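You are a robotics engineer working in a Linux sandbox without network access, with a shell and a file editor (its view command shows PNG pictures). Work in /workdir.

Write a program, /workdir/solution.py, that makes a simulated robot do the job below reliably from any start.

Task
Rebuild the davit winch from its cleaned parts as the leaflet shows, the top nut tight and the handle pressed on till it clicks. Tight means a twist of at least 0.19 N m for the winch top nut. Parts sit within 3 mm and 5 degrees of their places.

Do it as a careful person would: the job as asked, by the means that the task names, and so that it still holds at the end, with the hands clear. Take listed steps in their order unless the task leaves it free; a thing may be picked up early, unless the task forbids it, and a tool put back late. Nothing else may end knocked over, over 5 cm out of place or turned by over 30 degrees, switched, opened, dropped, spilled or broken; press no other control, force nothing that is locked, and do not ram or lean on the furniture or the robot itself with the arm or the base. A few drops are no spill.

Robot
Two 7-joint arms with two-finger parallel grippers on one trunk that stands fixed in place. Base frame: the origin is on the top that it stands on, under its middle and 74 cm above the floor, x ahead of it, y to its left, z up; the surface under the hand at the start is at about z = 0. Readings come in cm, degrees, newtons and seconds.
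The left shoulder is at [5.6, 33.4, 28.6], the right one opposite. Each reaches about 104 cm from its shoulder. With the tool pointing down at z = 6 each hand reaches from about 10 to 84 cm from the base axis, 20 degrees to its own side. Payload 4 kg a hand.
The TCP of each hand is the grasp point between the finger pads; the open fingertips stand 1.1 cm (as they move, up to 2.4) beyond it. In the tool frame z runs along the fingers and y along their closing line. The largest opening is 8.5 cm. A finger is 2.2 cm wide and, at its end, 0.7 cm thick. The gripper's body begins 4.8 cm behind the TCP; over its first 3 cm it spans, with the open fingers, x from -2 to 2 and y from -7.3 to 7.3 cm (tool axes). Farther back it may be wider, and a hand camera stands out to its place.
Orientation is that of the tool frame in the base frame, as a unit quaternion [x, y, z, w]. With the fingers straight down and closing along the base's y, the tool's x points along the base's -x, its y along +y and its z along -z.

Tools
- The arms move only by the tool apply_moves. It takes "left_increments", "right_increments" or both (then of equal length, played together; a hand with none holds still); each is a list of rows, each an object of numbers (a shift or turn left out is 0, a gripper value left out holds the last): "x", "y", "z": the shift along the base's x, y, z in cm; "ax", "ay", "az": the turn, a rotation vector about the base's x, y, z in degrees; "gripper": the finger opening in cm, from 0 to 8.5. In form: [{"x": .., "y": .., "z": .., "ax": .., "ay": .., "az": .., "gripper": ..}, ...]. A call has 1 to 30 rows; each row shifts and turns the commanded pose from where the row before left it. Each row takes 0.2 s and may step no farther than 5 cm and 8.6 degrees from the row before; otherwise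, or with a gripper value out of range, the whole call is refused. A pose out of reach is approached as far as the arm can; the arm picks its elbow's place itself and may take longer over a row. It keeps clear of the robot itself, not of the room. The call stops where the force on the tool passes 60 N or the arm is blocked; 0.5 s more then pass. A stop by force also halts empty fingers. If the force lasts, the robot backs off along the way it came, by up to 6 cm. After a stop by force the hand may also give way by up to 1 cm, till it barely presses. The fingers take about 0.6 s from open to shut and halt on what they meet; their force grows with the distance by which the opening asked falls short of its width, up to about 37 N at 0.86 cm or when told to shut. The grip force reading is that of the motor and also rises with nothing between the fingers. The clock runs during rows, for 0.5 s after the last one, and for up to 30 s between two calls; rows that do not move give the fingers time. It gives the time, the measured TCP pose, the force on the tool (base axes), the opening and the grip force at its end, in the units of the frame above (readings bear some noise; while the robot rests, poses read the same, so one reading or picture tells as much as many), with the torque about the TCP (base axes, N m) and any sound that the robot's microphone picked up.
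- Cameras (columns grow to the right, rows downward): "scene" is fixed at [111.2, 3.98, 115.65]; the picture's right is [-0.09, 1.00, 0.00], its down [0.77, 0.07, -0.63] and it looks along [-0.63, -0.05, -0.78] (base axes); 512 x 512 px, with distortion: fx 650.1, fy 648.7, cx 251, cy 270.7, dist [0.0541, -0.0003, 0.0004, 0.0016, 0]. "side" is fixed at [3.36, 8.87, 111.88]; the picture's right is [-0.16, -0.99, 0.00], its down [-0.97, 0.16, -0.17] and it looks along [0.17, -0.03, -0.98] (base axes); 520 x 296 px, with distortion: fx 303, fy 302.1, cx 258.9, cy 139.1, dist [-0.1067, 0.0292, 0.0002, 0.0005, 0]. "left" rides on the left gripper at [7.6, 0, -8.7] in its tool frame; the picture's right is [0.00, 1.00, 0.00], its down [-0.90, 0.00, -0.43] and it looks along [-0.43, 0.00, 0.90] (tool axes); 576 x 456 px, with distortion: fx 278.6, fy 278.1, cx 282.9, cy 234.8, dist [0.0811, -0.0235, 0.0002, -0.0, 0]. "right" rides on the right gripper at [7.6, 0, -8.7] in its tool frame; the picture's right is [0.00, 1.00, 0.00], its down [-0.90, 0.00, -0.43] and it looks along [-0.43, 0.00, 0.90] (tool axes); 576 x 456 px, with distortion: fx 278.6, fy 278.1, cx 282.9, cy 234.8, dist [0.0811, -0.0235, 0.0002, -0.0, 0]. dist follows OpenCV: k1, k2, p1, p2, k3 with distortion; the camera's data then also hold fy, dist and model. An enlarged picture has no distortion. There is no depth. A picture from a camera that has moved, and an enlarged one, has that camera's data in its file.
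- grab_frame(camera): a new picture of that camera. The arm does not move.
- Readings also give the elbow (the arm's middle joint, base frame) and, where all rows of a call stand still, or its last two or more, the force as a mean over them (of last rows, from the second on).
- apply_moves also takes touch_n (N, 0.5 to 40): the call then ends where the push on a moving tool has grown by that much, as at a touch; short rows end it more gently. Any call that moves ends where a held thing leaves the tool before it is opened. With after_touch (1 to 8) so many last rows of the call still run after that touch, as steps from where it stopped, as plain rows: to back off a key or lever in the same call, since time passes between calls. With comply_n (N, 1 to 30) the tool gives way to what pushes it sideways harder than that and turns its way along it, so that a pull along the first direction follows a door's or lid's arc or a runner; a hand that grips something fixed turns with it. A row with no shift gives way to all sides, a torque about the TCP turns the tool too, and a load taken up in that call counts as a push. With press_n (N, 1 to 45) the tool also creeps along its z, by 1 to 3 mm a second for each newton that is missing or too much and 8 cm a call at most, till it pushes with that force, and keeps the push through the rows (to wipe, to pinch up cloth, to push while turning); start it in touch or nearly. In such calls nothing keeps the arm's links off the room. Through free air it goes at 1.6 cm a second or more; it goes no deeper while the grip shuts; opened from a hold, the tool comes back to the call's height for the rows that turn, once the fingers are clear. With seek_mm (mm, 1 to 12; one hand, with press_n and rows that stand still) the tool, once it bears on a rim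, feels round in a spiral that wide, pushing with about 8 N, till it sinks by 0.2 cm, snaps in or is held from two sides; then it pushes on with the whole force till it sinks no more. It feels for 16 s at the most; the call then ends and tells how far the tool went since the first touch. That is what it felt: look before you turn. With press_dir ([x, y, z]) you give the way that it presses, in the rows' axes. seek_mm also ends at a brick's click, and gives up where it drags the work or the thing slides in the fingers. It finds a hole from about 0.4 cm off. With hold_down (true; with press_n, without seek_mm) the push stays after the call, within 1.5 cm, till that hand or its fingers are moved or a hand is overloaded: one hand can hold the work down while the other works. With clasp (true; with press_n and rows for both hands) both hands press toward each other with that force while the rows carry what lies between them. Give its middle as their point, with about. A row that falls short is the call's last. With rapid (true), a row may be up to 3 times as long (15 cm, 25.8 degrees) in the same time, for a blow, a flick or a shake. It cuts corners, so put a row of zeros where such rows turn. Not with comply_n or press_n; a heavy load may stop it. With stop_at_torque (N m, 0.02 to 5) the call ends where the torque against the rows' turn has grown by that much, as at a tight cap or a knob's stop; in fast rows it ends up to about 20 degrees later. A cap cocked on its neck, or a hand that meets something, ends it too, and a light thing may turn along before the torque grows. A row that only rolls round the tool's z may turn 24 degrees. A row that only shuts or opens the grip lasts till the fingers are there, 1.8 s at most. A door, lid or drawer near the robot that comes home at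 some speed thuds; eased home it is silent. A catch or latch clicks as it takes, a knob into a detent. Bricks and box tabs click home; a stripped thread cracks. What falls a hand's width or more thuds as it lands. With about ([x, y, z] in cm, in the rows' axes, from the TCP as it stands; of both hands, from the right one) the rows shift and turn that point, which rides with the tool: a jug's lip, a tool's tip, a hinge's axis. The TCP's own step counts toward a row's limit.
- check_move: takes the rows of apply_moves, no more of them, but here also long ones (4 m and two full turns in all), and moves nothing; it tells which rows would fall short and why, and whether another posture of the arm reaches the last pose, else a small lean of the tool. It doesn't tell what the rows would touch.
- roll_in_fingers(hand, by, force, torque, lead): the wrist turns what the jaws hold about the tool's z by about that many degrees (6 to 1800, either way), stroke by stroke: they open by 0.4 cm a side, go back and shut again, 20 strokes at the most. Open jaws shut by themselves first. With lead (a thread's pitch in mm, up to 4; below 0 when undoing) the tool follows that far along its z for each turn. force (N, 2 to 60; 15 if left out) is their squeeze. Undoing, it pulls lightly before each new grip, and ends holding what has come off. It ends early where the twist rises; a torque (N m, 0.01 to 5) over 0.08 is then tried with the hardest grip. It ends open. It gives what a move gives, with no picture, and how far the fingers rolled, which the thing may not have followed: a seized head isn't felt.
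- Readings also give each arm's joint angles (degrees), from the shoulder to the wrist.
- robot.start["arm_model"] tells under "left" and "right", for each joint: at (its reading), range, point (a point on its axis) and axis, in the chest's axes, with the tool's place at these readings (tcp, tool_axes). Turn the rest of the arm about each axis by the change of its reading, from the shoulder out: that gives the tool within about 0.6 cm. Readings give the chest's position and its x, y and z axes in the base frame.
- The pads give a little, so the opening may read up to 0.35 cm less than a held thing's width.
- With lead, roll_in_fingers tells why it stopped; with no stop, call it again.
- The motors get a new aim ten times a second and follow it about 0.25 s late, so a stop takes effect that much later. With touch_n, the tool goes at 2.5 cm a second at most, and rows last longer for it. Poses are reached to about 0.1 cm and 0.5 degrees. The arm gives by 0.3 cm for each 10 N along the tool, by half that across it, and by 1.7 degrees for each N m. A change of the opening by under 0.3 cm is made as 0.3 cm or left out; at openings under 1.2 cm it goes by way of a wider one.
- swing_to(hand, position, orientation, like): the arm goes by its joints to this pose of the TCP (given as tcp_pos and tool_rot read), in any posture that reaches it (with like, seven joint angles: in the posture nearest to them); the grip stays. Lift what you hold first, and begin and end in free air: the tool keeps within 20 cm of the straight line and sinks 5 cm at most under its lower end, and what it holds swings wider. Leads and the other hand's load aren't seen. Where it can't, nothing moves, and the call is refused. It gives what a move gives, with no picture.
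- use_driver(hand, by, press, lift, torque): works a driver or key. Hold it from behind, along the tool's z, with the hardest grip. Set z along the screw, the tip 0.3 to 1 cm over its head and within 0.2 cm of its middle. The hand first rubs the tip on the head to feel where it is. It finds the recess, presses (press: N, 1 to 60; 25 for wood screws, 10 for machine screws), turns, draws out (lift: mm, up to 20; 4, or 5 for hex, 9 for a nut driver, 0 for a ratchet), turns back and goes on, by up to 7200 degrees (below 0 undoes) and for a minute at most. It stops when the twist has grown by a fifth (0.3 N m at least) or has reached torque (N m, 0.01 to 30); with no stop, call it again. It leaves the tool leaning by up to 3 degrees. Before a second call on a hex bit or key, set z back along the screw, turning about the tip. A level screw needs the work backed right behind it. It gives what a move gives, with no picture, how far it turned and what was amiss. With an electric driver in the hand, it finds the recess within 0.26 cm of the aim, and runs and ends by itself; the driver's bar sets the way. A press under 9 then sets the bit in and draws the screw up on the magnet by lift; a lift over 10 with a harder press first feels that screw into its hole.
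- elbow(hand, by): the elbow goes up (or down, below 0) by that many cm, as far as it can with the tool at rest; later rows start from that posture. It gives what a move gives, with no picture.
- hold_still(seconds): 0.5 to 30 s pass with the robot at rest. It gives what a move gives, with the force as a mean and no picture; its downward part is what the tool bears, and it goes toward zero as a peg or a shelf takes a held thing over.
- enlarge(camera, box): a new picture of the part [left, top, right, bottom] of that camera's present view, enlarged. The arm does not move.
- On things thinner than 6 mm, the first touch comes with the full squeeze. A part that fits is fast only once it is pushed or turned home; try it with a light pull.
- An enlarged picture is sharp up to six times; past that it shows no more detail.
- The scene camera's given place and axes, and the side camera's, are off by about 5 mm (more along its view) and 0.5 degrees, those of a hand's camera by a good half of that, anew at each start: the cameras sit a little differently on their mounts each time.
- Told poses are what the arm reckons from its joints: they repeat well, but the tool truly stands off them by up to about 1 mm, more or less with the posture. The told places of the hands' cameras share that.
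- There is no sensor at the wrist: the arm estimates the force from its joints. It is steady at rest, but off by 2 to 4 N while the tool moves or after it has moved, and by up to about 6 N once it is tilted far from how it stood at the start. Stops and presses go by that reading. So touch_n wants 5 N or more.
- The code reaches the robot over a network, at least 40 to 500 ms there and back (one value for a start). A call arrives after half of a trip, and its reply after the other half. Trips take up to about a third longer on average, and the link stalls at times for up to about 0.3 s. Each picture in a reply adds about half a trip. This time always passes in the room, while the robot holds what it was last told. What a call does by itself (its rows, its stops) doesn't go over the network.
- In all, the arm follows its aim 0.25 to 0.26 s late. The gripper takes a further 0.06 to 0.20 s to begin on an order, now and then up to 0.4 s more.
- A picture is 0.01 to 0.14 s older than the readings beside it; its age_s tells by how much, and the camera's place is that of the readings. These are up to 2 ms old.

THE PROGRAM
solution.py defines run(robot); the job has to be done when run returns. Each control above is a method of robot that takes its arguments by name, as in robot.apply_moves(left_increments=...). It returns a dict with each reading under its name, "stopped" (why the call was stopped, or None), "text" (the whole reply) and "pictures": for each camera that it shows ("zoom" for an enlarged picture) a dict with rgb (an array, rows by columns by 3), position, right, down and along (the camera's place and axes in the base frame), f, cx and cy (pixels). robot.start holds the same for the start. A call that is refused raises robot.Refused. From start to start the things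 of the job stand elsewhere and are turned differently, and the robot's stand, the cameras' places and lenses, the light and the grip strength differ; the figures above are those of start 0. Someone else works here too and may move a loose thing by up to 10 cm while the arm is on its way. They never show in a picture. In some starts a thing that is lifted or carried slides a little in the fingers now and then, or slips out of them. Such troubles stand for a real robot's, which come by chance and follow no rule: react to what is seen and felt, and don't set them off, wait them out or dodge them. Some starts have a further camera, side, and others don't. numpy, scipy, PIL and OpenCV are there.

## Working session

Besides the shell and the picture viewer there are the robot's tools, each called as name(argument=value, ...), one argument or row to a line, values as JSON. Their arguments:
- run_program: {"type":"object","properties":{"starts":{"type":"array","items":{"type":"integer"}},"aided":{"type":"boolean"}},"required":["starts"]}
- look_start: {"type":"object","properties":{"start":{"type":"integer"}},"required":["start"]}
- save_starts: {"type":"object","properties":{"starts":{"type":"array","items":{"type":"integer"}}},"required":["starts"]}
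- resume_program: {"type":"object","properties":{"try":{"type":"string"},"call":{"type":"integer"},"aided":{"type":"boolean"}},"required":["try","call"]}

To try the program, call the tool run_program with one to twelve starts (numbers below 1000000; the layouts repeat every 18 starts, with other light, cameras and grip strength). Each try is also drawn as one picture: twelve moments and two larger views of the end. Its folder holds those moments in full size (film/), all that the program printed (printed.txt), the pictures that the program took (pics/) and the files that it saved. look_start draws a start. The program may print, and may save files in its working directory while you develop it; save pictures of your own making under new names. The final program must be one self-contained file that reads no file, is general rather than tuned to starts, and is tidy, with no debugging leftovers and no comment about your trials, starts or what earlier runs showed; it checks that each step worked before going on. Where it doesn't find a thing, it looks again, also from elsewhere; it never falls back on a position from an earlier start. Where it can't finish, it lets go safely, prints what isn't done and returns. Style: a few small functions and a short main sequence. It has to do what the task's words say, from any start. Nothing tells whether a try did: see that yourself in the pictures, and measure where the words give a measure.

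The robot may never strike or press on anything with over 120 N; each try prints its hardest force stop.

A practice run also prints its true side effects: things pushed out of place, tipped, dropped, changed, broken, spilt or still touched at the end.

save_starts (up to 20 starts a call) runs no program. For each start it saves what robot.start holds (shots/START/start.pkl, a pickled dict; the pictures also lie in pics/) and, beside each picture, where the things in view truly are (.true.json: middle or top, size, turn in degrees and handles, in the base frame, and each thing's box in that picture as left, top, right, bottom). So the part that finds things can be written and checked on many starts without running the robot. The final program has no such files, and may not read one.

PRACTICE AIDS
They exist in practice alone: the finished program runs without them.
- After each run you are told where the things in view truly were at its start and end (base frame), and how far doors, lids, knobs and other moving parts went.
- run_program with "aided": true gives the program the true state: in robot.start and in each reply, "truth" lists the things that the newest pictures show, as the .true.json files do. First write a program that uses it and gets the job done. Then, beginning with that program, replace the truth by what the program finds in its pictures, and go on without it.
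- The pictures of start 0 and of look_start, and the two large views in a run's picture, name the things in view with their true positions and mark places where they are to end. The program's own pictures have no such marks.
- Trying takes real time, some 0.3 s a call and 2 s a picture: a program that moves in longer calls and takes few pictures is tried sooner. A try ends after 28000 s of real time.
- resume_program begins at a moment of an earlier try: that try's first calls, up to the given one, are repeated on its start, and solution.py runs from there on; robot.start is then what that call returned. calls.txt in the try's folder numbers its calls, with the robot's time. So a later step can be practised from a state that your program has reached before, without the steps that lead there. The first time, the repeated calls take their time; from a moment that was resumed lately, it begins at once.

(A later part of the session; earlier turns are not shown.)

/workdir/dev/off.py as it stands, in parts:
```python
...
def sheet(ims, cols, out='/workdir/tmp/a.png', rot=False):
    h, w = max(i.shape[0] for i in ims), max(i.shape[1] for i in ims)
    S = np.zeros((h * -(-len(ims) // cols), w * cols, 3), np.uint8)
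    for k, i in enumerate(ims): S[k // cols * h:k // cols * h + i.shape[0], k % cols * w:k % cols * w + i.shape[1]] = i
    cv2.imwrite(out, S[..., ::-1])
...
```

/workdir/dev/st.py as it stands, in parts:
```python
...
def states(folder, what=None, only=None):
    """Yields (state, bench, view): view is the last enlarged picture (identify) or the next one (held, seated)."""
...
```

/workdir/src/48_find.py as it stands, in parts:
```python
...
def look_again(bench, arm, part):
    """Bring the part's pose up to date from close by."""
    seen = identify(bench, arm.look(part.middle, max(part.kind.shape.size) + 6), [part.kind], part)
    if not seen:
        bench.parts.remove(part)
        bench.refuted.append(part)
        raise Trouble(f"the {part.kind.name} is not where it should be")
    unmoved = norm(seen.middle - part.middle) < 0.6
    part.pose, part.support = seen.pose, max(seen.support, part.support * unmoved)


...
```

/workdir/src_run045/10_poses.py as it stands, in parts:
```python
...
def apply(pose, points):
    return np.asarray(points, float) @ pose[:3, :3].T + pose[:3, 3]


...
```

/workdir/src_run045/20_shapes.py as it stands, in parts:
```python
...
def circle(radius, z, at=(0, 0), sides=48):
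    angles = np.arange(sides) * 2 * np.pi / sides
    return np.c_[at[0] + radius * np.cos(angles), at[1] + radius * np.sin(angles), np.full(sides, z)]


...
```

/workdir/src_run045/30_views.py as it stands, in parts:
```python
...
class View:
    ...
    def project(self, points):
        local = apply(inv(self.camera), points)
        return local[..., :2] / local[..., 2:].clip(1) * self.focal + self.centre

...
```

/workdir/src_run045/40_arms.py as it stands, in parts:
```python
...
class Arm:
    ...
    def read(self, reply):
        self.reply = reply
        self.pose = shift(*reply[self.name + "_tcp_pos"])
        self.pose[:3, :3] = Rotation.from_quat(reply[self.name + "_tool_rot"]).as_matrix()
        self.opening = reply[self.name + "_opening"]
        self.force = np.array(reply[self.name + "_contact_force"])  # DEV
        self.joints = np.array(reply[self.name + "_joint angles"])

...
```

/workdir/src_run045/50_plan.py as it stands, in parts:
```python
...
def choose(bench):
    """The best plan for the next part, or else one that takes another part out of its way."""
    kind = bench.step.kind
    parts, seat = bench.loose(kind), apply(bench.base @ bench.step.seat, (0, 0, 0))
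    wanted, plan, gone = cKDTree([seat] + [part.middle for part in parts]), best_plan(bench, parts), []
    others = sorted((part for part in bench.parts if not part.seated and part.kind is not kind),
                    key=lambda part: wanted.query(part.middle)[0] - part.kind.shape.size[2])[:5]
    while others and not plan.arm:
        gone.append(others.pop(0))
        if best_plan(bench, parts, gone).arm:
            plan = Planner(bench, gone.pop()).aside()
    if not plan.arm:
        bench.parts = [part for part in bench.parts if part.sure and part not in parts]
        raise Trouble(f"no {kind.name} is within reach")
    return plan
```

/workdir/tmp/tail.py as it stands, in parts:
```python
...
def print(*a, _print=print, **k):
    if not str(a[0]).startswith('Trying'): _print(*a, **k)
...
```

run_program(
  starts=[112,113,114,115,119,120,121,123,108,109,110,111],
  aided=true,
)

```text
start 112: the program ran to its end; ended at 2271 s after 1204 calls; force stops 0; side effects: none; picture: runs/045_start112/film.png
truly, at the start (base frame, cm): large winch gear middle [25.6, 15.4, 1.9], turned -90.0 degrees; small winch gear middle [16.7, 33.0, 0.7], turned 23.0 degrees; small winch gear middle [25.9, 40.0, 2.2], turned 163.0 degrees; small winch gear middle [31.4, 25.9, 1.9], turned 14.0 degrees; gear carrier middle [44.1, 17.9, 2.2], turned -78.0 degrees; winch pawl middle [49.4, 9.7, 1.9], turned 21.0 degrees; winch pawl middle [20.2, 26.6, 1.9], turned 47.0 degrees; winch pawl middle [15.7, 38.0, 0.5], turned -68.0 degrees; roller bearing middle [47.7, 29.6, 2.5], turned -55.0 degrees; bearing spacer middle [32.8, 35.4, 2.0], turned 9.0 degrees; roller bearing middle [41.6, 39.4, 2.7], turned -149.0 degrees; winch drum middle [44.8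, -12.1, 6.4], turned 176.0 degrees; winch top plate middle [45.6, -30.6, 2.3], turned -90.0 degrees; winch top nut middle [35.6, -25.1, 1.8], turned 119.0 degrees; winch handle middle [25.6, -21.1, 4.9], turned -90.0 degrees; winch pedestal middle [35.6, 1.4, 9.1], turned -90.0 degrees
truly, at the end (base frame, cm): large winch gear middle [35.6, 1.4, 3.9], turned 124.0 degrees; small winch gear middle [34.0, -1.4, 3.9], turned 79.0 degrees; small winch gear middle [34.0, 4.2, 3.9], turned -4.0 degrees; small winch gear middle [38.9, 1.4, 3.9], turned 3.0 degrees; gear carrier middle [35.5, 1.3, 13.8], turned -88.0 degrees; winch pawl middle [49.4, 9.7, 1.9], turned 21.0 degrees; winch pawl middle [20.2, 26.6, 1.9], turned 47.0 degrees; winch pawl middle [15.7, 38.0, 0.5], turned -68.0 degrees; roller bearing middle [47.7, 29.6, 2.5], turned -55.0 degrees; bearing spacer middle [32.8, 35.4, 2.0], turned 9.0 degrees; roller bearing middle [41.6, 39.4, 2.7], turned -149.0 degrees; winch drum middle [44.8, -12.1, 6.4], turned 176.0 degrees; winch top plate middle [45.6, -30.6, 2.3], turned -90.0 degrees; winch top nut middle [35.6, -25.1, 1.8], turned 119.0 degrees; winch handle middle [25.6, -21.1, 4.9], turned -90.0 degrees
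Stopped: the carrier could not be fitted. Not fitted: carrier, pawl, pawl, pawl, bearing, spacer, bearing, drum, top plate, top nut, handle.

start 113: the program ran to its end; ended at 1599 s after 732 calls; force stops 0; side effects: none; picture: runs/045_start113/film.png
truly, at the start (base frame, cm): large winch gear middle [10.2, -10.0, 0.7], turned 77.0 degrees; small winch gear middle [11.2, 26.0, 0.7], turned -37.0 degrees; small winch gear middle [27.5, 27.0, 1.9], turned 94.0 degrees; small winch gear middle [23.1, 26.8, 1.9], turned -149.0 degrees; gear carrier middle [37.8, 8.0, 2.2], turned 107.0 degrees; winch pawl middle [28.7, 6.2, 1.9], turned -20.0 degrees; winch pawl middle [15.1, 21.0, 1.9], turned -93.0 degrees; winch pawl middle [15.5, 0.2, 1.9], turned -86.0 degrees; roller bearing middle [40.3, 19.5, 2.5], turned -11.0 degrees; bearing spacer middle [33.6, 21.2, 2.0], turned -173.0 degrees; roller bearing middle [50.9, 17.0, 1.3], turned 3.0 degrees; winch drum middle [38.7, -25.7, 6.4], turned -5.0 degrees; winch top plate middle [40.6, -40.6, 2.3], turned -90.0 degrees; winch top nut middle [30.5, -35.6, 1.8], turned -59.0 degrees; winch handle middle [20.6, -31.1, 4.9], turned -90.0 degrees; winch leaflet middle [58.9, -12.2, 13.3], turned -90.0 degrees
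truly, at the end (base frame, cm): large winch gear middle [30.6, -8.6, 3.9], turned 96.0 degrees; small winch gear middle [33.8, -8.6, 3.9], turned 138.0 degrees; small winch gear middle [29.0, -5.8, 3.9], turned 17.0 degrees; gear carrier middle [30.6, -8.6, 5.6], turned -90.0 degrees; winch pawl middle [32.3, -5.8, 5.8], turned 151.0 degrees; winch pawl middle [27.3, -8.5, 5.8], turned -91.0 degrees; roller bearing middle [30.6, -8.6, 7.8], turned -5.0 degrees; bearing spacer middle [30.6, -8.5, 9.9], turned -173.0 degrees; roller bearing middle [30.6, -8.6, 12.0], turned 1.0 degrees; winch drum middle [30.7, -8.6, 8.4], turned -12.0 degrees; winch top plate middle [30.6, -8.6, 13.9], turned -90.0 degrees; winch top nut middle [30.6, -8.6, 14.7], turned 146.0 degrees; winch handle middle [30.6, -16.1, 19.2], turned -90.0 degrees
truly, parts that move: watermaker seacock turns from 0 (shut) to 90 (open) degrees: -0 at the start, -0 to -0 on the way, -0 at the end
The winch is rebuilt: the top nut is tight and the handle has clicked.

start 114: the program ran to its end; ended at 1749 s after 738 calls; force stops 0; side effects: none; picture: runs/045_start114/film.png
truly, at the start (base frame, cm): large winch gear middle [16.1, 32.0, 0.7], turned 32.0 degrees; small winch gear middle [21.8, 39.2, 1.9], turned 117.0 degrees; small winch gear middle [31.6, 27.0, 1.9], turned -80.0 degrees; small winch gear middle [27.3, 34.5, 1.9], turned 50.0 degrees; gear carrier middle [41.2, 19.6, 2.2], turned -179.0 degrees; winch pawl middle [46.3, 7.8, 1.9], turned 78.0 degrees; winch pawl middle [16.9, 4.2, 0.7], turned -55.0 degrees; winch pawl middle [33.6, 29.7, 1.9], turned 30.0 degrees; roller bearing middle [55.0, 35.3, 1.3], turned 94.0 degrees; bearing spacer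 middle [39.3, 38.5, 2.0], turned -46.0 degrees; roller bearing middle [47.8, 39.6, 2.8], turned 140.0 degrees; winch drum middle [43.1, -17.6, 6.4], turned -90.0 degrees; winch top plate middle [45.6, -30.6, 2.3], turned -90.0 degrees; winch top nut middle [55.1, -30.7, 0.6], turned 100.0 degrees; winch handle middle [25.6, -21.1, 4.9], turned -90.0 degrees; winch pedestal middle [35.6, 1.4, 9.1], turned -90.0 degrees
truly, at the end (base frame, cm): large winch gear middle [35.6, 1.4, 3.9], turned 25.0 degrees; small winch gear middle [34.0, -1.4, 3.9], turned -78.0 degrees; small winch gear middle [34.0, 4.2, 3.9], turned -162.0 degrees; small winch gear middle [38.8, 1.4, 3.9], turned 26.0 degrees; gear carrier middle [35.6, 1.4, 5.6], turned 150.0 degrees; winch pawl middle [37.1, -1.4, 5.8], turned 30.0 degrees; winch pawl middle [37.3, 4.2, 5.8], turned 151.0 degrees; roller bearing middle [35.6, 1.4, 12.0], turned 90.0 degrees; bearing spacer middle [35.6, 1.4, 9.9], turned -28.0 degrees; roller bearing middle [35.6, 1.4, 7.8], turned 161.0 degrees; winch drum middle [35.7, 1.3, 8.4], turned -88.0 degrees; winch top plate middle [35.6, 1.4, 13.9], turned -90.0 degrees; winch top nut middle [35.6, 1.4, 14.7], turned 56.0 degrees; winch handle middle [35.6, -6.1, 19.2], turned -90.0 degrees
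truly, parts that move: watermaker pressure knob turns from 0 (shut) to 180 (open) degrees: 0 at the start, 0 to 0 on the way, 0 at the end
The winch is rebuilt: the top nut is tight and the handle has clicked.

start 115: the program ran to its end; ended at 1621 s after 691 calls; force stops 0; side effects: none; picture: runs/045_start115/film.png
truly, at the start (base frame, cm): large winch gear middle [16.1, 30.7, 0.7], turned 65.0 degrees; small winch gear middle [16.8, 10.5, 0.7], turned 5.0 degrees; small winch gear middle [23.9, 37.9, 1.9], turned -124.0 degrees; small winch gear middle [15.8, 25.0, 0.7], turned -151.0 degrees; gear carrier middle [44.1, 17.9, 2.2], turned -78.0 degrees; winch pawl middle [33.7, 16.2, 1.9], turned -20.0 degrees; winch pawl middle [16.1, -1.6, 0.5], turned 78.0 degrees; winch pawl middle [26.6, 38.1, 1.9], turned 148.0 degrees; roller bearing middle [43.0, 28.7, 2.5], turned -27.0 degrees; bearing spacer middle [38.4, 38.4, 2.0], turned -137.0 degrees; roller bearing middle [46.6, 35.4, 2.5], turned -90.0 degrees; winch drum middle [43.1, -17.6, 6.4], turned -90.0 degrees; winch top plate middle [45.6, -30.6, 2.3], turned -90.0 degrees; winch top nut middle [37.0, -26.1, 1.8], turned 31.0 degrees; winch handle middle [25.6, -21.1, 4.9], turned -90.0 degrees; winch pedestal middle [35.6, 1.4, 9.1], turned -90.0 degrees
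truly, at the end (base frame, cm): large winch gear middle [35.6, 1.4, 3.9], turned -92.0 degrees; small winch gear middle [34.0, -1.4, 3.9], turned 11.0 degrees; small winch gear middle [38.9, 1.4, 3.9], turned -109.0 degrees; small winch gear middle [33.9, 4.2, 3.9], turned -27.0 degrees; gear carrier middle [35.6, 1.4, 5.6], turned -90.0 degrees; winch pawl middle [32.3, 1.5, 5.8], turned -91.0 degrees; winch pawl middle [37.2, -1.5, 5.8], turned 29.0 degrees; winch pawl middle [37.3, 4.2, 5.8], turned 153.0 degrees; roller bearing middle [35.6, 1.4, 7.8], turned -28.0 degrees; bearing spacer middle [35.6, 1.4, 9.9], turned -96.0 degrees; roller bearing middle [35.6, 1.4, 12.0], turned -73.0 degrees; winch drum middle [35.6, 1.4, 8.4], turned -99.0 degrees; winch top plate middle [35.6, 1.4, 13.9], turned -90.0 degrees; winch top nut middle [35.6, 1.4, 14.7], turned -18.0 degrees; winch handle middle [35.6, -6.1, 19.2], turned -90.0 degrees
The winch is rebuilt: the top nut is tight and the handle has clicked.

start 119: the program ran to its end; ended at 1916 s after 1029 calls; force stops 0; side effects: none; picture: runs/045_start119/film.png
truly, at the start (base frame, cm): large winch gear middle [25.0, 9.0, 1.9], turned -90.0 degrees; small winch gear middle [47.0, 28.9, 2.4], turned 55.0 degrees; small winch gear middle [28.0, 31.9, 1.9], turned 72.0 degrees; small winch gear middle [23.7, 28.9, 2.4], turned 102.0 degrees; gear carrier middle [43.5, 11.5, 2.2], turned -78.0 degrees; winch pawl middle [33.1, 9.8, 1.9], turned -20.0 degrees; winch pawl middle [27.5, 28.1, 1.9], turned -162.0 degrees; winch pawl middle [33.0, 23.3, 1.9], turned 30.0 degrees; roller bearing middle [42.3, 29.4, 2.5], turned -141.0 degrees; bearing spacer middle [54.6, 26.6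, 0.8], turned 56.0 degrees; roller bearing middle [33.1, 32.4, 2.5], turned 101.0 degrees; winch drum middle [42.5, -24.0, 6.4], turned -90.0 degrees; winch top plate middle [45.0, -37.0, 2.3], turned -90.0 degrees; winch top nut middle [55.3, -30.8, 0.6], turned 51.0 degrees; winch handle middle [25.0, -27.5, 4.9], turned -90.0 degrees; winch pedestal middle [35.0, -5.0, 9.1], turned -90.0 degrees
truly, at the end (base frame, cm): large winch gear middle [35.0, -5.0, 3.9], turned 38.0 degrees; small winch gear middle [33.3, -2.2, 3.9], turned -140.0 degrees; small winch gear middle [38.2, -5.0, 3.9], turned -176.0 degrees; small winch gear middle [33.4, -7.8, 3.9], turned 101.0 degrees; gear carrier middle [34.9, -5.0, 5.6], turned -90.0 degrees; winch pawl middle [36.7, -2.2, 5.8], turned 150.0 degrees; winch pawl middle [31.6, -4.9, 5.8], turned -91.0 degrees; winch pawl middle [36.5, -7.9, 5.8], turned 30.0 degrees; roller bearing middle [35.0, -5.0, 7.8], turned -150.0 degrees; bearing spacer middle [35.0, -5.0, 9.9], turned -8.0 degrees; roller bearing middle [35.0, -5.0, 12.0], turned 89.0 degrees; winch drum middle [34.9, -5.0, 8.4], turned -86.0 degrees; winch top plate middle [35.0, -5.0, 13.9], turned -90.0 degrees; winch top nut middle [35.0, -5.0, 14.7], turned -14.0 degrees; winch handle middle [35.0, -12.5, 19.2], turned -90.0 degrees
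The winch is rebuilt: the top nut is tight and the handle has clicked.

start 120: the program ran to its end; ended at 1878 s after 882 calls; force stops 0; side effects: none; picture: runs/045_start120/film.png
truly, at the start (base frame, cm): large winch gear middle [16.1, 2.3, 0.7], turned -32.0 degrees; small winch gear middle [28.6, 37.6, 1.9], turned -171.0 degrees; small winch gear middle [21.3, 34.2, 1.9], turned 177.0 degrees; small winch gear middle [20.1, 29.5, 1.9], turned 0.0 degrees; gear carrier middle [44.1, 17.9, 2.2], turned -78.0 degrees; winch pawl middle [33.7, 16.2, 1.9], turned -20.0 degrees; winch pawl middle [20.0, 24.9, 1.9], turned 90.0 degrees; winch pawl middle [37.1, 10.7, 1.7], turned -82.0 degrees; roller bearing middle [45.7, 30.0, 2.5], turned -114.0 degrees; bearing spacer middle [44.7, 39.2, 2.2], turned -15.0 degrees; roller bearing middle [55.4, 36.8, 1.3], turned -44.0 degrees; winch drum middle [43.1, -17.6, 6.4], turned -90.0 degrees; winch top plate middle [45.6, -30.6, 2.3], turned -90.0 degrees; winch top nut middle [39.1, -40.7, 0.6], turned 76.0 degrees; winch handle middle [25.6, -21.1, 4.9], turned -90.0 degrees; winch pedestal middle [35.6, 1.4, 9.1], turned -90.0 degrees
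truly, at the end (base frame, cm): large winch gear middle [35.6, 1.4, 3.9], turned -149.0 degrees; small winch gear middle [38.9, 1.4, 3.9], turned -154.0 degrees; small winch gear middle [33.9, 4.2, 3.9], turned -26.0 degrees; small winch gear middle [34.0, -1.4, 3.9], turned -125.0 degrees; gear carrier middle [35.6, 1.4, 5.6], turned -90.0 degrees; winch pawl middle [32.2, 1.5, 5.8], turned -90.0 degrees; winch pawl middle [37.3, 4.2, 5.8], turned 151.0 degrees; winch pawl middle [37.2, -1.5, 5.8], turned 30.0 degrees; roller bearing middle [35.6, 1.4, 7.8], turned -112.0 degrees; bearing spacer middle [35.6, 1.4, 9.9], turned -30.0 degrees; roller bearing middle [35.6, 1.4, 12.0], turned -43.0 degrees; winch drum middle [35.6, 1.4, 8.4], turned -86.0 degrees; winch top plate middle [35.6, 1.4, 13.9], turned -91.0 degrees; winch top nut middle [35.6, 1.4, 14.7], turned -10.0 degrees; winch handle middle [35.6, -6.1, 19.2], turned -90.0 degrees
truly, parts that move: watermaker seacock turns from 0 (shut) to 90 (open) degrees: -0 at the start, -0 to -0 on the way, -0 at the end
The winch is rebuilt: the top nut is tight and the handle has clicked.

start 121: the program ran to its end; ended at 1407 s after 682 calls; force stops 0; side effects: none; picture: runs/045_start121/film.png
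truly, at the start (base frame, cm): large winch gear middle [10.6, 6.7, 0.7], turned 122.0 degrees; small winch gear middle [27.3, 32.3, 1.9], turned 115.0 degrees; small winch gear middle [10.9, 23.1, 0.7], turned -80.0 degrees; small winch gear middle [16.0, 29.9, 1.9], turned 129.0 degrees; gear carrier middle [40.5, 17.1, 2.2], turned -87.0 degrees; winch pawl middle [28.7, 11.2, 1.9], turned -20.0 degrees; winch pawl middle [20.2, 34.7, 1.9], turned 10.0 degrees; winch pawl middle [15.8, 19.5, 1.9], turned -145.0 degrees; roller bearing middle [35.0, 28.5, 2.5], turned 153.0 degrees; bearing spacer middle [35.0, 32.5, 2.0], turned 8.0 degrees; roller bearing middle [42.0, 33.8, 2.5], turned 1.0 degrees; winch drum middle [38.1, -22.6, 6.4], turned -90.0 degrees; winch top plate middle [40.6, -35.6, 2.3], turned -90.0 degrees; winch top nut middle [30.6, -30.5, 1.8], turned 75.0 degrees; winch handle middle [20.6, -26.1, 4.9], turned -90.0 degrees; winch leaflet middle [58.5, -4.3, 13.3], turned -90.0 degrees
truly, at the end (base frame, cm): large winch gear middle [30.5, -3.6, 3.9], turned 125.0 degrees; small winch gear middle [28.9, -0.8, 3.9], turned -94.0 degrees; small winch gear middle [28.9, -6.4, 3.9], turned 168.0 degrees; small winch gear middle [33.8, -3.6, 3.9], turned 138.0 degrees; gear carrier middle [30.6, -3.6, 5.6], turned -90.0 degrees; winch pawl middle [32.3, -0.7, 5.8], turned 150.0 degrees; winch pawl middle [27.3, -3.6, 5.8], turned -91.0 degrees; roller bearing middle [30.6, -3.6, 7.8], turned 150.0 degrees; bearing spacer middle [30.6, -3.6, 9.9], turned 8.0 degrees; roller bearing middle [30.6, -3.6, 12.0], turned 1.0 degrees; winch drum middle [30.7, -3.5, 8.4], turned -89.0 degrees; winch top plate middle [30.6, -3.5, 13.9], turned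 -91.0 degrees; winch top nut middle [30.6, -3.6, 14.7], turned 30.0 degrees; winch handle middle [30.6, -11.1, 19.2], turned -90.0 degrees
The winch is rebuilt: the top nut is tight and the handle has clicked.

start 123: the program ran to its end; ended at 1926 s after 952 calls; force stops 0; side effects: none; picture: runs/045_start123/film.png
truly, at the start (base frame, cm): large winch gear middle [25.6, 15.4, 1.9], turned -90.0 degrees; small winch gear middle [16.7, 23.9, 0.7], turned 160.0 degrees; small winch gear middle [31.0, 38.4, 1.9], turned -117.0 degrees; small winch gear middle [22.1, 32.2, 1.9], turned 8.0 degrees; gear carrier middle [43.2, 20.4, 2.2], turned 31.0 degrees; winch pawl middle [47.2, -2.3, 1.9], turned -59.0 degrees; winch pawl middle [19.2, 36.9, 2.2], turned -148.0 degrees; winch pawl middle [22.8, 37.8, 1.9], turned -118.0 degrees; roller bearing middle [48.4, 30.7, 2.5], turned 5.0 degrees; bearing spacer middle [50.4, 34.8, 2.0], turned -91.0 degrees; roller bearing middle [42.7, 30.5, 2.5], turned -67.0 degrees; winch drum middle [43.1, -17.6, 6.4], turned -90.0 degrees; winch top plate middle [45.6, -30.6, 2.3], turned -90.0 degrees; winch top nut middle [34.6, -40.7, 0.6], turned -7.0 degrees; winch handle middle [25.6, -21.1, 4.9], turned -90.0 degrees; winch pedestal middle [35.6, 1.4, 9.1], turned -90.0 degrees
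truly, at the end (base frame, cm): large winch gear middle [35.6, 1.4, 3.9], turned -106.0 degrees; small winch gear middle [34.0, -1.4, 3.9], turned 146.0 degrees; small winch gear middle [34.0, 4.2, 3.9], turned 153.0 degrees; small winch gear middle [38.8, 1.4, 3.9], turned 3.0 degrees; gear carrier middle [35.6, 1.4, 5.6], turned 31.0 degrees; winch pawl middle [32.3, 1.4, 5.8], turned -91.0 degrees; winch pawl middle [37.2, -1.5, 5.8], turned 31.0 degrees; roller bearing middle [35.6, 1.4, 12.0], turned -147.0 degrees; bearing spacer middle [35.6, 1.4, 9.9], turned -120.0 degrees; roller bearing middle [35.6, 1.4, 7.8], turned -83.0 degrees; winch drum middle [35.7, 1.4, 8.4], turned -90.0 degrees; winch top plate middle [35.6, 1.4, 13.9], turned 150.0 degrees; winch top nut middle [35.6, 1.4, 14.7], turned -54.0 degrees; winch handle middle [35.6, -6.1, 19.2], turned -90.0 degrees
The winch is rebuilt: the top nut is tight and the handle has clicked.

start 108: the program ran to its end; ended at 2294 s after 901 calls; force stops 0; side effects: winch sun was dropped, not set down; winch handle was dropped, not set down; winch nut was dropped, not set down; picture: runs/045_start108/film.png
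truly, at the start (base frame, cm): large winch gear middle [25.6, 5.4, 1.9], turned -90.0 degrees; small winch gear middle [35.0, 21.1, 1.9], turned 118.0 degrees; small winch gear middle [15.6, 21.4, 0.7], turned 147.0 degrees; small winch gear middle [22.8, 28.5, 1.9], turned 144.0 degrees; gear carrier middle [44.1, 7.9, 2.2], turned -78.0 degrees; winch pawl middle [45.1, -1.4, 1.9], turned -6.0 degrees; winch pawl middle [30.0, 28.1, 1.7], turned -146.0 degrees; winch pawl middle [23.6, 17.9, 1.9], turned 79.0 degrees; roller bearing middle [46.6, 18.6, 2.5], turned -19.0 degrees; bearing spacer middle [33.3, 27.1, 2.0], turned -143.0 degrees; roller bearing middle [46.5, 25.1, 2.5], turned -15.0 degrees; winch drum middle [43.1, -27.6, 6.4], turned -90.0 degrees; winch top plate middle [45.6, -40.6, 2.3], turned -90.0 degrees; winch top nut middle [36.0, -40.6, 1.8], turned 14.0 degrees; winch handle middle [25.6, -31.1, 4.9], turned -90.0 degrees; winch pedestal middle [35.6, -8.6, 9.1], turned -90.0 degrees
truly, at the end (base frame, cm): large winch gear middle [35.5, -8.6, 3.9], turned 110.0 degrees; small winch gear middle [38.8, -8.6, 3.9], turned 138.0 degrees; small winch gear middle [33.9, -11.4, 3.9], turned 33.0 degrees; small winch gear middle [34.0, -5.7, 3.9], turned -49.0 degrees; gear carrier middle [35.6, -8.6, 5.6], turned -90.0 degrees; winch pawl middle [32.3, -8.6, 5.8], turned -89.0 degrees; winch pawl middle [37.2, -11.5, 5.8], turned 30.0 degrees; winch pawl middle [37.3, -5.8, 5.8], turned 151.0 degrees; roller bearing middle [35.6, -8.5, 12.0], turned -21.0 degrees; bearing spacer middle [35.6, -8.5, 9.9], turned -141.0 degrees; roller bearing middle [35.6, -8.6, 7.8], turned -15.0 degrees; winch drum middle [35.6, -8.5, 8.4], turned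 -84.0 degrees; winch top plate middle [35.6, -8.6, 13.9], turned -89.0 degrees; winch top nut middle [35.6, -8.6, 14.7], turned -43.0 degrees; winch handle middle [35.6, -16.1, 19.2], turned -90.0 degrees
The winch is rebuilt: the top nut is tight and the handle has clicked.

start 109: the program ran to its end; ended at 2046 s after 960 calls; force stops 0; side effects: winch bearing1 was dropped, not set down; winch carrier was dropped, not set down; winch sun was dropped, not set down; picture: runs/045_start109/film.png
truly, at the start (base frame, cm): large winch gear middle [15.8, 15.0, 0.7], turned -147.0 degrees; small winch gear middle [21.9, 43.8, 1.9], turned -15.0 degrees; small winch gear middle [16.8, 8.5, 0.7], turned -77.0 degrees; small winch gear middle [28.2, 26.5, 1.9], turned -136.0 degrees; gear carrier middle [43.4, 22.9, 2.2], turned -135.0 degrees; winch pawl middle [49.4, 10.0, 1.9], turned 5.0 degrees; winch pawl middle [16.3, 30.6, 0.7], turned 140.0 degrees; winch pawl middle [16.2, 40.2, 0.7], turned 20.0 degrees; roller bearing middle [45.6, 33.4, 2.5], turned -90.0 degrees; bearing spacer middle [39.8, 41.6, 2.0], turned 36.0 degrees; roller bearing middle [46.6, 40.4, 2.5], turned -90.0 degrees; winch drum middle [44.0, -8.4, 6.4], turned -163.0 degrees; winch top plate middle [45.6, -25.6, 2.3], turned -90.0 degrees; winch top nut middle [36.4, -26.6, 1.8], turned 140.0 degrees; winch handle middle [25.6, -16.1, 4.9], turned -90.0 degrees; winch pedestal middle [35.6, 6.4, 9.1], turned -90.0 degrees
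truly, at the end (base frame, cm): large winch gear middle [35.6, 6.5, 3.9], turned 149.0 degrees; small winch gear middle [33.9, 9.2, 3.9], turned 154.0 degrees; small winch gear middle [34.0, 3.6, 3.9], turned -78.0 degrees; small winch gear middle [38.8, 6.4, 3.9], turned -154.0 degrees; gear carrier middle [35.6, 6.4, 5.6], turned -90.0 degrees; winch pawl middle [37.3, 9.2, 5.8], turned 150.0 degrees; roller bearing middle [35.6, 6.4, 12.0], turned 78.0 degrees; bearing spacer middle [35.6, 6.4, 9.9], turned 89.0 degrees; roller bearing middle [35.6, 6.4, 7.8], turned -90.0 degrees; winch drum middle [35.6, 6.3, 8.4], turned -162.0 degrees; winch top plate middle [35.6, 6.4, 13.9], turned -90.0 degrees; winch top nut middle [35.6, 6.4, 14.7], turned 90.0 degrees; winch handle middle [35.5, -1.1, 19.2], turned -91.0 degrees; watermaker pressure knob middle [59.9, -66.0, 39.0], turned to 0.0 degrees (shut 0.0, open 180.0)
truly, parts that move: watermaker pressure knob turns from 0 (shut) to 180 (open) degrees: 0 at the start, 0 to 0 on the way, 0 at the end
The winch is rebuilt: the top nut is tight and the handle has clicked.

start 110: the program ran to its end; ended at 2302 s after 1346 calls; force stops 3, the hardest at 86 N; side effects: none; picture: runs/045_start110/film.png
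truly, at the start (base frame, cm): large winch gear middle [15.9, -16.4, 0.7], turned 39.0 degrees; small winch gear middle [23.6, 25.5, 1.9], turned 117.0 degrees; small winch gear middle [16.8, 9.0, 0.7], turned -91.0 degrees; small winch gear middle [32.3, 27.9, 1.9], turned 131.0 degrees; gear carrier middle [44.1, 7.9, 2.2], turned -78.0 degrees; winch pawl middle [45.8, -6.6, 1.9], turned -112.0 degrees; winch pawl middle [27.4, 13.1, 1.7], turned 155.0 degrees; winch pawl middle [15.9, 23.3, 0.7], turned 147.0 degrees; roller bearing middle [39.5, 18.9, 2.5], turned -35.0 degrees; bearing spacer middle [48.9, 19.8, 2.0], turned -80.0 degrees; roller bearing middle [41.4, 25.5, 2.5], turned 155.0 degrees; winch drum middle [43.1, -27.6, 6.4], turned -90.0 degrees; winch top plate middle [45.6, -40.6, 2.3], turned -90.0 degrees; winch top nut middle [37.1, -42.4, 1.8], turned -100.0 degrees; winch handle middle [25.6, -31.1, 4.9], turned -90.0 degrees; winch pedestal middle [35.6, -8.6, 9.1], turned -90.0 degrees
truly, at the end (base frame, cm): large winch gear middle [35.6, -8.6, 3.9], turned 167.0 degrees; small winch gear middle [38.9, -8.6, 3.9], turned 138.0 degrees; small winch gear middle [34.0, -11.4, 3.9], turned -102.0 degrees; small winch gear middle [34.0, -5.8, 3.9], turned 41.0 degrees; gear carrier middle [35.5, -8.6, 5.6], turned -90.0 degrees; winch pawl middle [32.3, -8.5, 5.8], turned -91.0 degrees; winch pawl middle [37.3, -5.8, 5.8], turned 150.0 degrees; winch pawl middle [31.0, 2.5, 2.4], turned 147.0 degrees; roller bearing middle [39.5, 18.9, 2.5], turned -35.0 degrees; bearing spacer middle [48.9, 19.8, 2.0], turned -80.0 degrees; roller bearing middle [41.4, 25.5, 2.5], turned 155.0 degrees; winch drum middle [43.1, -27.6, 6.4], turned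 -90.0 degrees; winch top plate middle [45.6, -40.6, 2.3], turned -90.0 degrees; winch top nut middle [37.1, -42.4, 1.8], turned -100.0 degrees; winch handle middle [25.6, -31.1, 4.9], turned -90.0 degrees
truly, parts that move: watermaker seacock turns from 0 (shut) to 90 (open) degrees: -0 at the start, -0 to -0 on the way, -0 at the end
Stopped: the pawl could not be fitted. Not fitted: pawl, bearing, spacer, bearing, drum, top plate, top nut, handle.

start 111: the program ran to its end; ended at 2288 s after 1470 calls; force stops 0; side effects: none; picture: runs/045_start111/film.png
truly, at the start (base frame, cm): large winch gear middle [25.6, 15.4, 1.9], turned -90.0 degrees; small winch gear middle [21.1, 26.9, 1.9], turned -164.0 degrees; small winch gear middle [30.9, 38.2, 1.9], turned -150.0 degrees; small winch gear middle [20.9, 36.2, 1.9], turned 44.0 degrees; gear carrier middle [44.1, 17.9, 2.2], turned -78.0 degrees; winch pawl middle [47.5, 4.8, 1.9], turned 15.0 degrees; winch pawl middle [17.0, 21.4, 0.7], turned -118.0 degrees; winch pawl middle [30.6, 34.6, 1.9], turned -7.0 degrees; roller bearing middle [42.1, 31.4, 2.5], turned 16.0 degrees; bearing spacer middle [48.8, 37.7, 2.0], turned 168.0 degrees; roller bearing middle [42.8, 38.1, 2.5], turned -67.0 degrees; winch drum middle [43.1, -17.6, 6.4], turned -90.0 degrees; winch top plate middle [45.6, -30.6, 2.3], turned -90.0 degrees; winch top nut middle [37.1, -30.6, 1.8], turned -90.0 degrees; winch handle middle [25.6, -21.1, 4.9], turned -90.0 degrees; winch pedestal middle [35.6, 1.4, 9.1], turned -90.0 degrees
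truly, at the end (base frame, cm): large winch gear middle [35.5, 1.4, 3.9], turned -109.0 degrees; small winch gear middle [38.8, 1.4, 3.9], turned -154.0 degrees; small winch gear middle [34.0, 4.3, 3.9], turned 64.0 degrees; small winch gear middle [34.0, -1.4, 3.9], turned -56.0 degrees; gear carrier middle [35.5, 1.4, 5.6], turned -90.0 degrees; winch pawl middle [37.3, 4.2, 5.8], turned 151.0 degrees; winch pawl middle [37.2, -1.5, 5.8], turned 31.0 degrees; roller bearing middle [35.6, 1.4, 7.8], turned -8.0 degrees; bearing spacer middle [35.6, 1.4, 9.9], turned -166.0 degrees; roller bearing middle [35.5, 1.4, 12.0], turned -46.0 degrees; winch drum middle [35.6, 1.4, 8.4], turned -88.0 degrees; winch top plate middle [35.5, 1.4, 15.2], turned -94.0 degrees; winch top nut middle [37.1, -30.6, 1.8], turned -90.0 degrees; winch handle middle [25.6, -21.1, 4.9], turned -90.0 degrees
Stopped: the top plate could not be fitted. Not fitted: top plate, top nut, handle.
```

```bash
cd /workdir; grep -c DROP runs/045*/log.txt | tr '\n' ' ' | sed 's/runs.045_start//g; s/.log.txt//g'; echo; for s in 112 111 110; do echo == $s; python3 dev/sum.py 045_start$s | tail -1 | sed 's/TROUBLE //g; s/is not where it should be/NOTTHERE/g; s/is within reach/REACH/g' | cut -c1-1100; done
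```

```text
108:5 109:7 110:2 111:3 112:3 113:3 114:3 115:2 119:5 120:3 121:3 123:4 
== 112
   SURVEY 15 lacks [] call 95 | DROP large gear 110 [30.14 6.9 23.32] | LOST call 111 [30.12 6.89 23.31] | the large gear NOTTHERE call 118 | +larg | +smal | +smal | aside small gear | DROP small gear 247 [28.92 23.87 22.5 ] | LOST call 248 [28.9 23.86 22.49] | the small gear NOTTHERE call 256 | +smal | DROP carrier 309 [36.38 2.71 20.48] | LOST call 310 [36.38 2.71 20.47] | the arm does not get there call 315 | the carrier NOTTHERE call 320 | no carrier REACH call 355 | no carrier REACH call 405 | no carrier REACH call 467 | no carrier REACH call 528 | no carrier REACH call 594 | no carrier REACH call 662 | no carrier REACH call 730 | no carrier REACH call 796 | no carrier REACH call 864 | no carrier REACH call 932 | no carrier REACH call 999 | no carrier REACH call 1067 | no carrier REACH call 1135 | no carrier REACH call 1202
== 111
   SURVEY 15 lacks [] call 94 | DROP large gear 115 [34.98 -0.1 19.94] | LOST call 116 [34.97 -0.1 19.93] | +larg | +smal | +smal | +smal | +carr | DROP pawl 251 [30.66 33.51 22.06] | LOST call 252 [30.65 33.51 22.05] | the pawl NOTTHERE call 260 | +pawl | aside pawl | +pawl | aside pawl | aside pawl | SHORT | +pawl | LOST call 431 [38.93 14.59 23.09] | the bearing NOTTHERE call 438 | +bear | +spac | DROP bearing 515 [37.23 9.59 22.74] | LOST call 516 [37.23 9.61 22.74] | the bearing NOTTHERE call 523 | +bear | +drum | LOST call 599 [35.57 1.34 21.93] | the top plate NOTTHERE call 605 | no top plate REACH call 642 | no top plate REACH call 691 | no top plate REACH call 746 | no top plate REACH call 802 | no top plate REACH call 859 | no top plate REACH call 921 | no top plate REACH call 981 | no top plate REACH call 1039 | no top plate REACH call 1104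 | no top plate REACH call 1166 | no top plate REACH call 1224 | no top plate REACH call 1287 | no top plate REACH call 1347 | no top plate REACH call 1405 | no top plate REACH call 1468
== 110
   SURVEY 15 lacks ['pawl'] call 100 | aside large gear | the large gear is not in the fingers call 114 | aside large gear | +larg | +smal | +smal | aside small gear | +smal | DROP carrier 290 [42.91 5.89 25.41] | LOST call 291 [42.9 5.9 25.42] | the carrier NOTTHERE call 298 | +carr | aside pawl | +pawl | aside pawl | aside pawl | +pawl | aside pawl | SHORT | DROP pawl 485 [30.27 12.62 21.97] | LOST call 486 [30.27 12.62 21.96] | +pawl[2.17, 0.05, -1.34, 66.21, 59.02, 11.4] | the pawl does not sit right call 493 | no pawl REACH call 536 | aside pawl | the arm does not get there call 612 | no pawl REACH call 662 | no pawl REACH call 707 | the arm does not get there call 786 | no pawl REACH call 841 | no pawl REACH call 886 | SHORT | the arm does not get there call 969 | the pawl NOTTHERE call 1027 | no pawl REACH call 1072 | SHORT | the arm does not get there call 1153 | the pawl is not in the fingers call 1220 | no pawl REACH call 1267 | the arm does not get there call 1344
```

```bash
cd /workdir && grep -n -B5 -A2 -E "force|blocked" runs/045_start110/log.txt | grep -v reject | cut -c1-210 | head -32; grep -E "true pawl off \[ *-?[012]\.[0-9]* +-?[012]\.[0-9]* .*yaw 147" runs/045_start110/log.txt | tail -4 | cut -c1-200
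```

```text
100-  gripped 3.85 4.10
101-    play left 3 {'touch_n': 25} 310.10 [ 15.84 -17.78   5.04] [-0.8  0.6 -2.2] 3.85 None 
102-    play left 4 {} 311.40 [ 15.72 -17.77  22.05] [-2.5 -2.  -0.7] 3.85 None 
103-    play left 7 {} 314.20 [25.61  5.32 22.02] [-2.5 -2.4 -0.8] 3.85 None 
104-    play left 15 {'touch_n': 20} 320.80 [25.47  5.42  7.01] [-1.4 -1.5  1.8] 3.85 None 
105:    play left 7 {'touch_n': 7} 323.00 [25.47  5.35  4.1 ] [-0.6 -1.3  2. ] 3.85 stopped in row 7 (left hand): the force on the tool changed by as much as was asked; the commanded pose now lies on the row's 
106-    play left 1 {} 324.70 [25.31  5.38  3.99] [-0.1 -1.9  0.7] 4.85 None 
107-    play left 3 {} 325.90 [25.42  5.37  6.55] [-2.7 -1.2 -1.1] 4.88 None 
--
353-  gripped 2.45 2.44
354-    play left 3 {'touch_n': 25} 861.30 [45.78 -6.67  6.34] [-0.3 -2.2 -2.3] 2.45 None 
355-    play left 4 {} 863.40 [45.82 -6.56 21.9 ] [-2.4 -1.4 -0.3] 2.40 None 
356-    play left 11 {} 867.00 [43.5   7.23 22.09] [-2.3 -1.2 -1.3] 2.40 None 
357-    play left 15 {'touch_n': 20} 873.60 [43.46  7.41  7.22] [-1.6 -1.2  1.1] 2.40 None 
358:    play left 7 {'touch_n': 7} 875.90 [43.54  7.31  4.19] [-2.  -1.1  2.5] 2.40 stopped in row 7 (left hand): the force on the tool changed by as much as was asked; the commanded pose now lies on the row's 
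359-    play left 1 {} 876.90 [43.58  7.36  4.18] [-1.4 -1.6  1.4] 3.15 None 
360-    play left 3 {} 878.00 [43.53  7.32  6.68] [-1.9 -2.3 -1.7] 3.15 None 
--
398-  base [ 0.06 -0.01  0.04  0.    0.01  0.03] 0.55
399-    play left 1 {} 961.60 [31.76 -8.46  9.49] [-1.3 -0.7  1.1] 2.45 None 
400-    play left 1 {} 962.30 [31.75 -8.61  9.5 ] [-0.9 -0.2  0.1] 2.45 None 
401-    play left 1 {} 963.10 [31.81 -8.48  9.48] [-0.6 -1.1  0.6] 2.45 None 
402-    play left 1 {} 963.90 [31.74 -8.63  9.46] [-0.6 -0.8  0.8] 2.45 None 
403:    play left 4 {'touch_n': 14} 965.30 [31.7  -8.57  8.17] [-2.2  0.8 -0.3] 2.45 stopped in row 4 (left hand): the arm was blocked (arm near the robot's body); the commanded pose is now the measured one 
404-  lowered [-0.06 -0.04  0.34  0.37  0.04  0.18] [-2.2  0.8 -0.3]
405-    play left 1 {} 966.80 [31.7  -8.57  8.17] [-2.2  0.8 -0.1] 3.25 None 
--
431-    play right 24 {} 1036.70 [27.96 20.82 22.11] [ 1.3  0.9 -1.4] 1.88 None 
432-    play right 13 {'touch_n': 20} 1042.10 [27.92 20.92 10.04] [-0.5  1.6  0.7] 1.88 None 
433-SHORT right 0 [27.94 20.86 10.04] [ 14.6  65.6 -67.3  97.5  47.8  30.6  28.7] [ 50.27  43.13  -0.    99.12 -62.7   39.64 117.92] t: 1042.1
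434-left_tcp_pos: [19.86, 78.04, 36.02]
435-left_tool_rot: [1.0, 0.001, 0.001, -0.001]
  reject 1180 pawl 0.23 [30.37  2.66  1.9 ] lean 0 yaw 180 true pawl off [-0.63  0.16 -0.5 ] tilt 90 yaw 147.0 | pawl:0.23 pawlL:0.20 pawl:0.19 ev -0.16
  reject 1237 pawl 0.23 [30.37  2.69  1.9 ] lean 0 yaw -180 true pawl off [-0.63  0.19 -0.5 ] tilt 90 yaw 147.0 | pawl:0.23 pawlL:0.19 pawl:0.18 ev -0.17
  reject 1250 pawl 0.21 [30.45  2.19  1.9 ] lean 0 yaw -173 true pawl off [-0.55 -0.31 -0.5 ] tilt 90 yaw 147.0 | pawl:0.21 pawl:0.17 pawlL:0.14 ev -0.39
  reject 1301 pawl 0.23 [30.36  2.67  1.9 ] lean 0 yaw 180 true pawl off [-0.64  0.17 -0.5 ] tilt 90 yaw 147.0 | pawl:0.23 pawlL:0.22 pawl:0.19 ev -0.22
```

```bash
cd /workdir && n=$(grep -n "does not sit right" runs/045_start110/log.txt | cut -d: -f1); tail -n +$n runs/045_start110/log.txt | grep -v reject | grep -B5 "does not get there" | cut -c1-200 | head -34; grep -n "RESULT 493" -B1 runs/045_start110/log.txt | cut -c1-200
```

```text
    play right 7 {} 1191.90 [ 40.02 -44.78  31.82] [1.  0.5 0.1] 3.20 None 
    play right 12 {} 1202.00 [ 43.8  -41.7   27.67] [ 1.  -1.5  0.5] 3.20 None 
  found 608 pawl 0.46 [ 75.02 -40.65   0.87] lean 90 yaw 94 true top plate off [29.42 -0.05 -1.43] tilt 0 yaw -90.0 | pawlL:0.36 pawlL:0.39 pawl:0.20 ev 1.70
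PLAN aside pawl right 21.27 [ 75.02 -40.65   0.87] tilt 12 w 1.40 yaw -176 124 [43.76  7.14  4.26] call 610 t 1203.10
    play right 9 {} 1216.00 [ 68.31 -40.79  23.24] [-1.2  0.5  1. ] 3.20 stopped in row 9 (right hand): the force on the tool passed its limit at 86 N (the readings are from after the stop); the comma
TROUBLE the arm does not get there call 612
--
    play left 23 {} 1443.30 [ 2.89 54.18 23.15] [-0.5 -0.8 -1.9] 3.25 None 
PLAN aside pawl right 22.68 [ 75.02 -40.66   0.9 ] tilt 12 w 1.41 yaw 4 -56 [43.76  7.14  4.26] call 781 t 1417.00
    play left 28 {} 1460.00 [19.97 78.02 35.97] [-1.4 -2.5 -0.2] 3.25 None 
    play right 30 {} 1467.70 [ 41.2  -41.21  24.23] [ 1.1  1.6 -0.5] 3.20 None 
    play right 11 {} 1471.00 [ 71.24 -40.08  22.1 ] [-0.3  1.3  1.1] 3.20 stopped in row 11 (right hand): the arm was blocked (hand on something outside); the commanded pose is now the measured one 
TROUBLE the arm does not get there call 786
--
left_grasp_force: 0.1
lef
    play right 2 {} 1731.50 [ 72.63 -41.3   25.63] [-18.2  -0.4  -9.3] 3.20 None 
    play right 1 {} 1739.90 [ 74.03 -41.22  28.67] [-24.1   0.7   7.4] 3.55 None 
    play right 20 {'touch_n': 20} 1741.30 [ 73.9  -41.14  27.46] [-7.6  0.8 -2.6] 3.52 stopped in row 2 (right hand): the force on the tool changed by as much as was asked; the commanded pose now lies
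TROUBLE the arm does not get there call 969
--
left_torque: [0.52, -0.04, 0.13]
left_opening: 3.25
left_grasp_force: 0.0
    play right 2 {} 1994.60 [ 72.7  -41.51  26.41] [-4.5  0.8 -0.2] 3.25 stopped in row 2 (right hand): the held thing left the tool; the commanded pose is now the measured one 
    play right 3 {} 1998.80 [ 72.52 -42.41  25.57] [-3.6 -1.   1.3] 3.20 stopped in row 3 (right hand): the force on the tool passed its limit at 74 N (the readings are from after the stop); the comma
TROUBLE the arm does not get there call 1153
--
    play left 13 {} 2255.80 [43.76 24.37 27.77] [ 0.  -2.9 -0.5] 3.20 None 
    play left 23 {} 2264.50 [ 2.93 54.24 23.19] [-1.5 -1.9 -0.1] 3.25 None 
PLAN aside pawl right 25.24 [ 75.02 -40.65   0.89] tilt 12 w 1.40 yaw -176 124 [43.76  7.14  4.26] call 1340 t 2239.30
    play left 28 {} 2296.00 [20.02 78.08 35.93] [-0.8 -2.   0.6] 3.25 None 
    play right 17 {} 2299.20 [ 55.52 -53.88  26.95] [-1.1  0.1  1. ] 3.20 stopped in row 13 (right hand): the force on the tool passed its limit at 60 N (the readings are from after the stop); the com
TROUBLE the arm does not get there call 1344
460-  found 493 pawl 0.42 [ 39.75 -11.79   3.71] lean 89 yaw -22 true small gear off [ 0.85 -3.19 -0.19] tilt 0 yaw 138.0 | pawlL:0.39 pawl:0.25 pawl:0.24 ev 0.81
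461:RESULT 493 pawl [ 2.17  0.05 -1.34 66.21 59.02 11.4 ] true pawl off [ 2.45 -5.99 -2.09] tilt 0 yaw 150.0
```

```bash
cd /workdir && export OMP_NUM_THREADS=1; cat > tmp/b7.py <<'EOF'
exec(open('/workdir/dev/st.py').read())
ims=[]
for s,b,v in states('045_start110'):
    if s['what']=='scan' and 600<s['n']<608 or s['n'] in (608,1180):
        im=v.rgb.copy()
        if s['what']=='scan':
            for x in range(20,45,5):
                for y in range(-50,-15,5): cv2.circle(im,tuple(v.project(apply(b.base,(x,y,-1.2))).astype(int).tolist()),2,(0,255,0),-1)
            print(b.base[:3,3],b.leaflet[:3,3])
        ims.append(cv2.resize(im,None,fx=.75,fy=.75))
sheet(ims,3)
EOF
python3 tmp/b7.py; grep -h "^leaflet" runs/045*/log.txt runs/033*/log.txt | cut -c1-32 | tr '\n' ' '
```

```text
[35.6  -8.63  1.2 ] [ 53.91 -10.84   0.2 ]
leaflet 36 [54.27  0.41  0.08  0 leaflet 36 [54.22 -0.24  0.14  0 leaflet 36 [ 53.91 -10.84   0.2  leaflet 36 [53.85  2.55  0.18 -1 leaflet 36 [54.26 -9.35  0.1  -0 leaflet 36 [ 49.33 -12.12   0.12 leaflet 36 [53.89 -1.9   0.22 -1 leaflet 36 [54.7  -3.91  0.12 -0 leaflet 36 [53.42 -4.94  0.13 -0 leaflet 36 [54.26 -4.7   0.16 -0 leaflet 36 [48.98 -3.74  0.16 -0 leaflet 36 [54.14  1.39  0.28 -1 leaflet 36 [53.88  4.43  0.05 -0 leaflet 36 [55.59 24.4  -0.    0 leaflet 36 [54.07  0.49  0.15 -0 leaflet 36 [53.82  0.48  0.19 -0 leaflet 36 [54.07 -6.63  0.11 -0 leaflet 36 [54.26  0.39  0.1   0 leaflet 36 [54.2  -0.71  0.04  1 leaflet 36 [ 53.9  -10.89   0.2  leaflet 36 [54.12  1.34  0.21  1 leaflet 36 [53.73  0.32  0.24 -0 leaflet 36 [53.91  9.24  0.2  -0 leaflet 36 [53.8   0.66  0.23 -0 
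```

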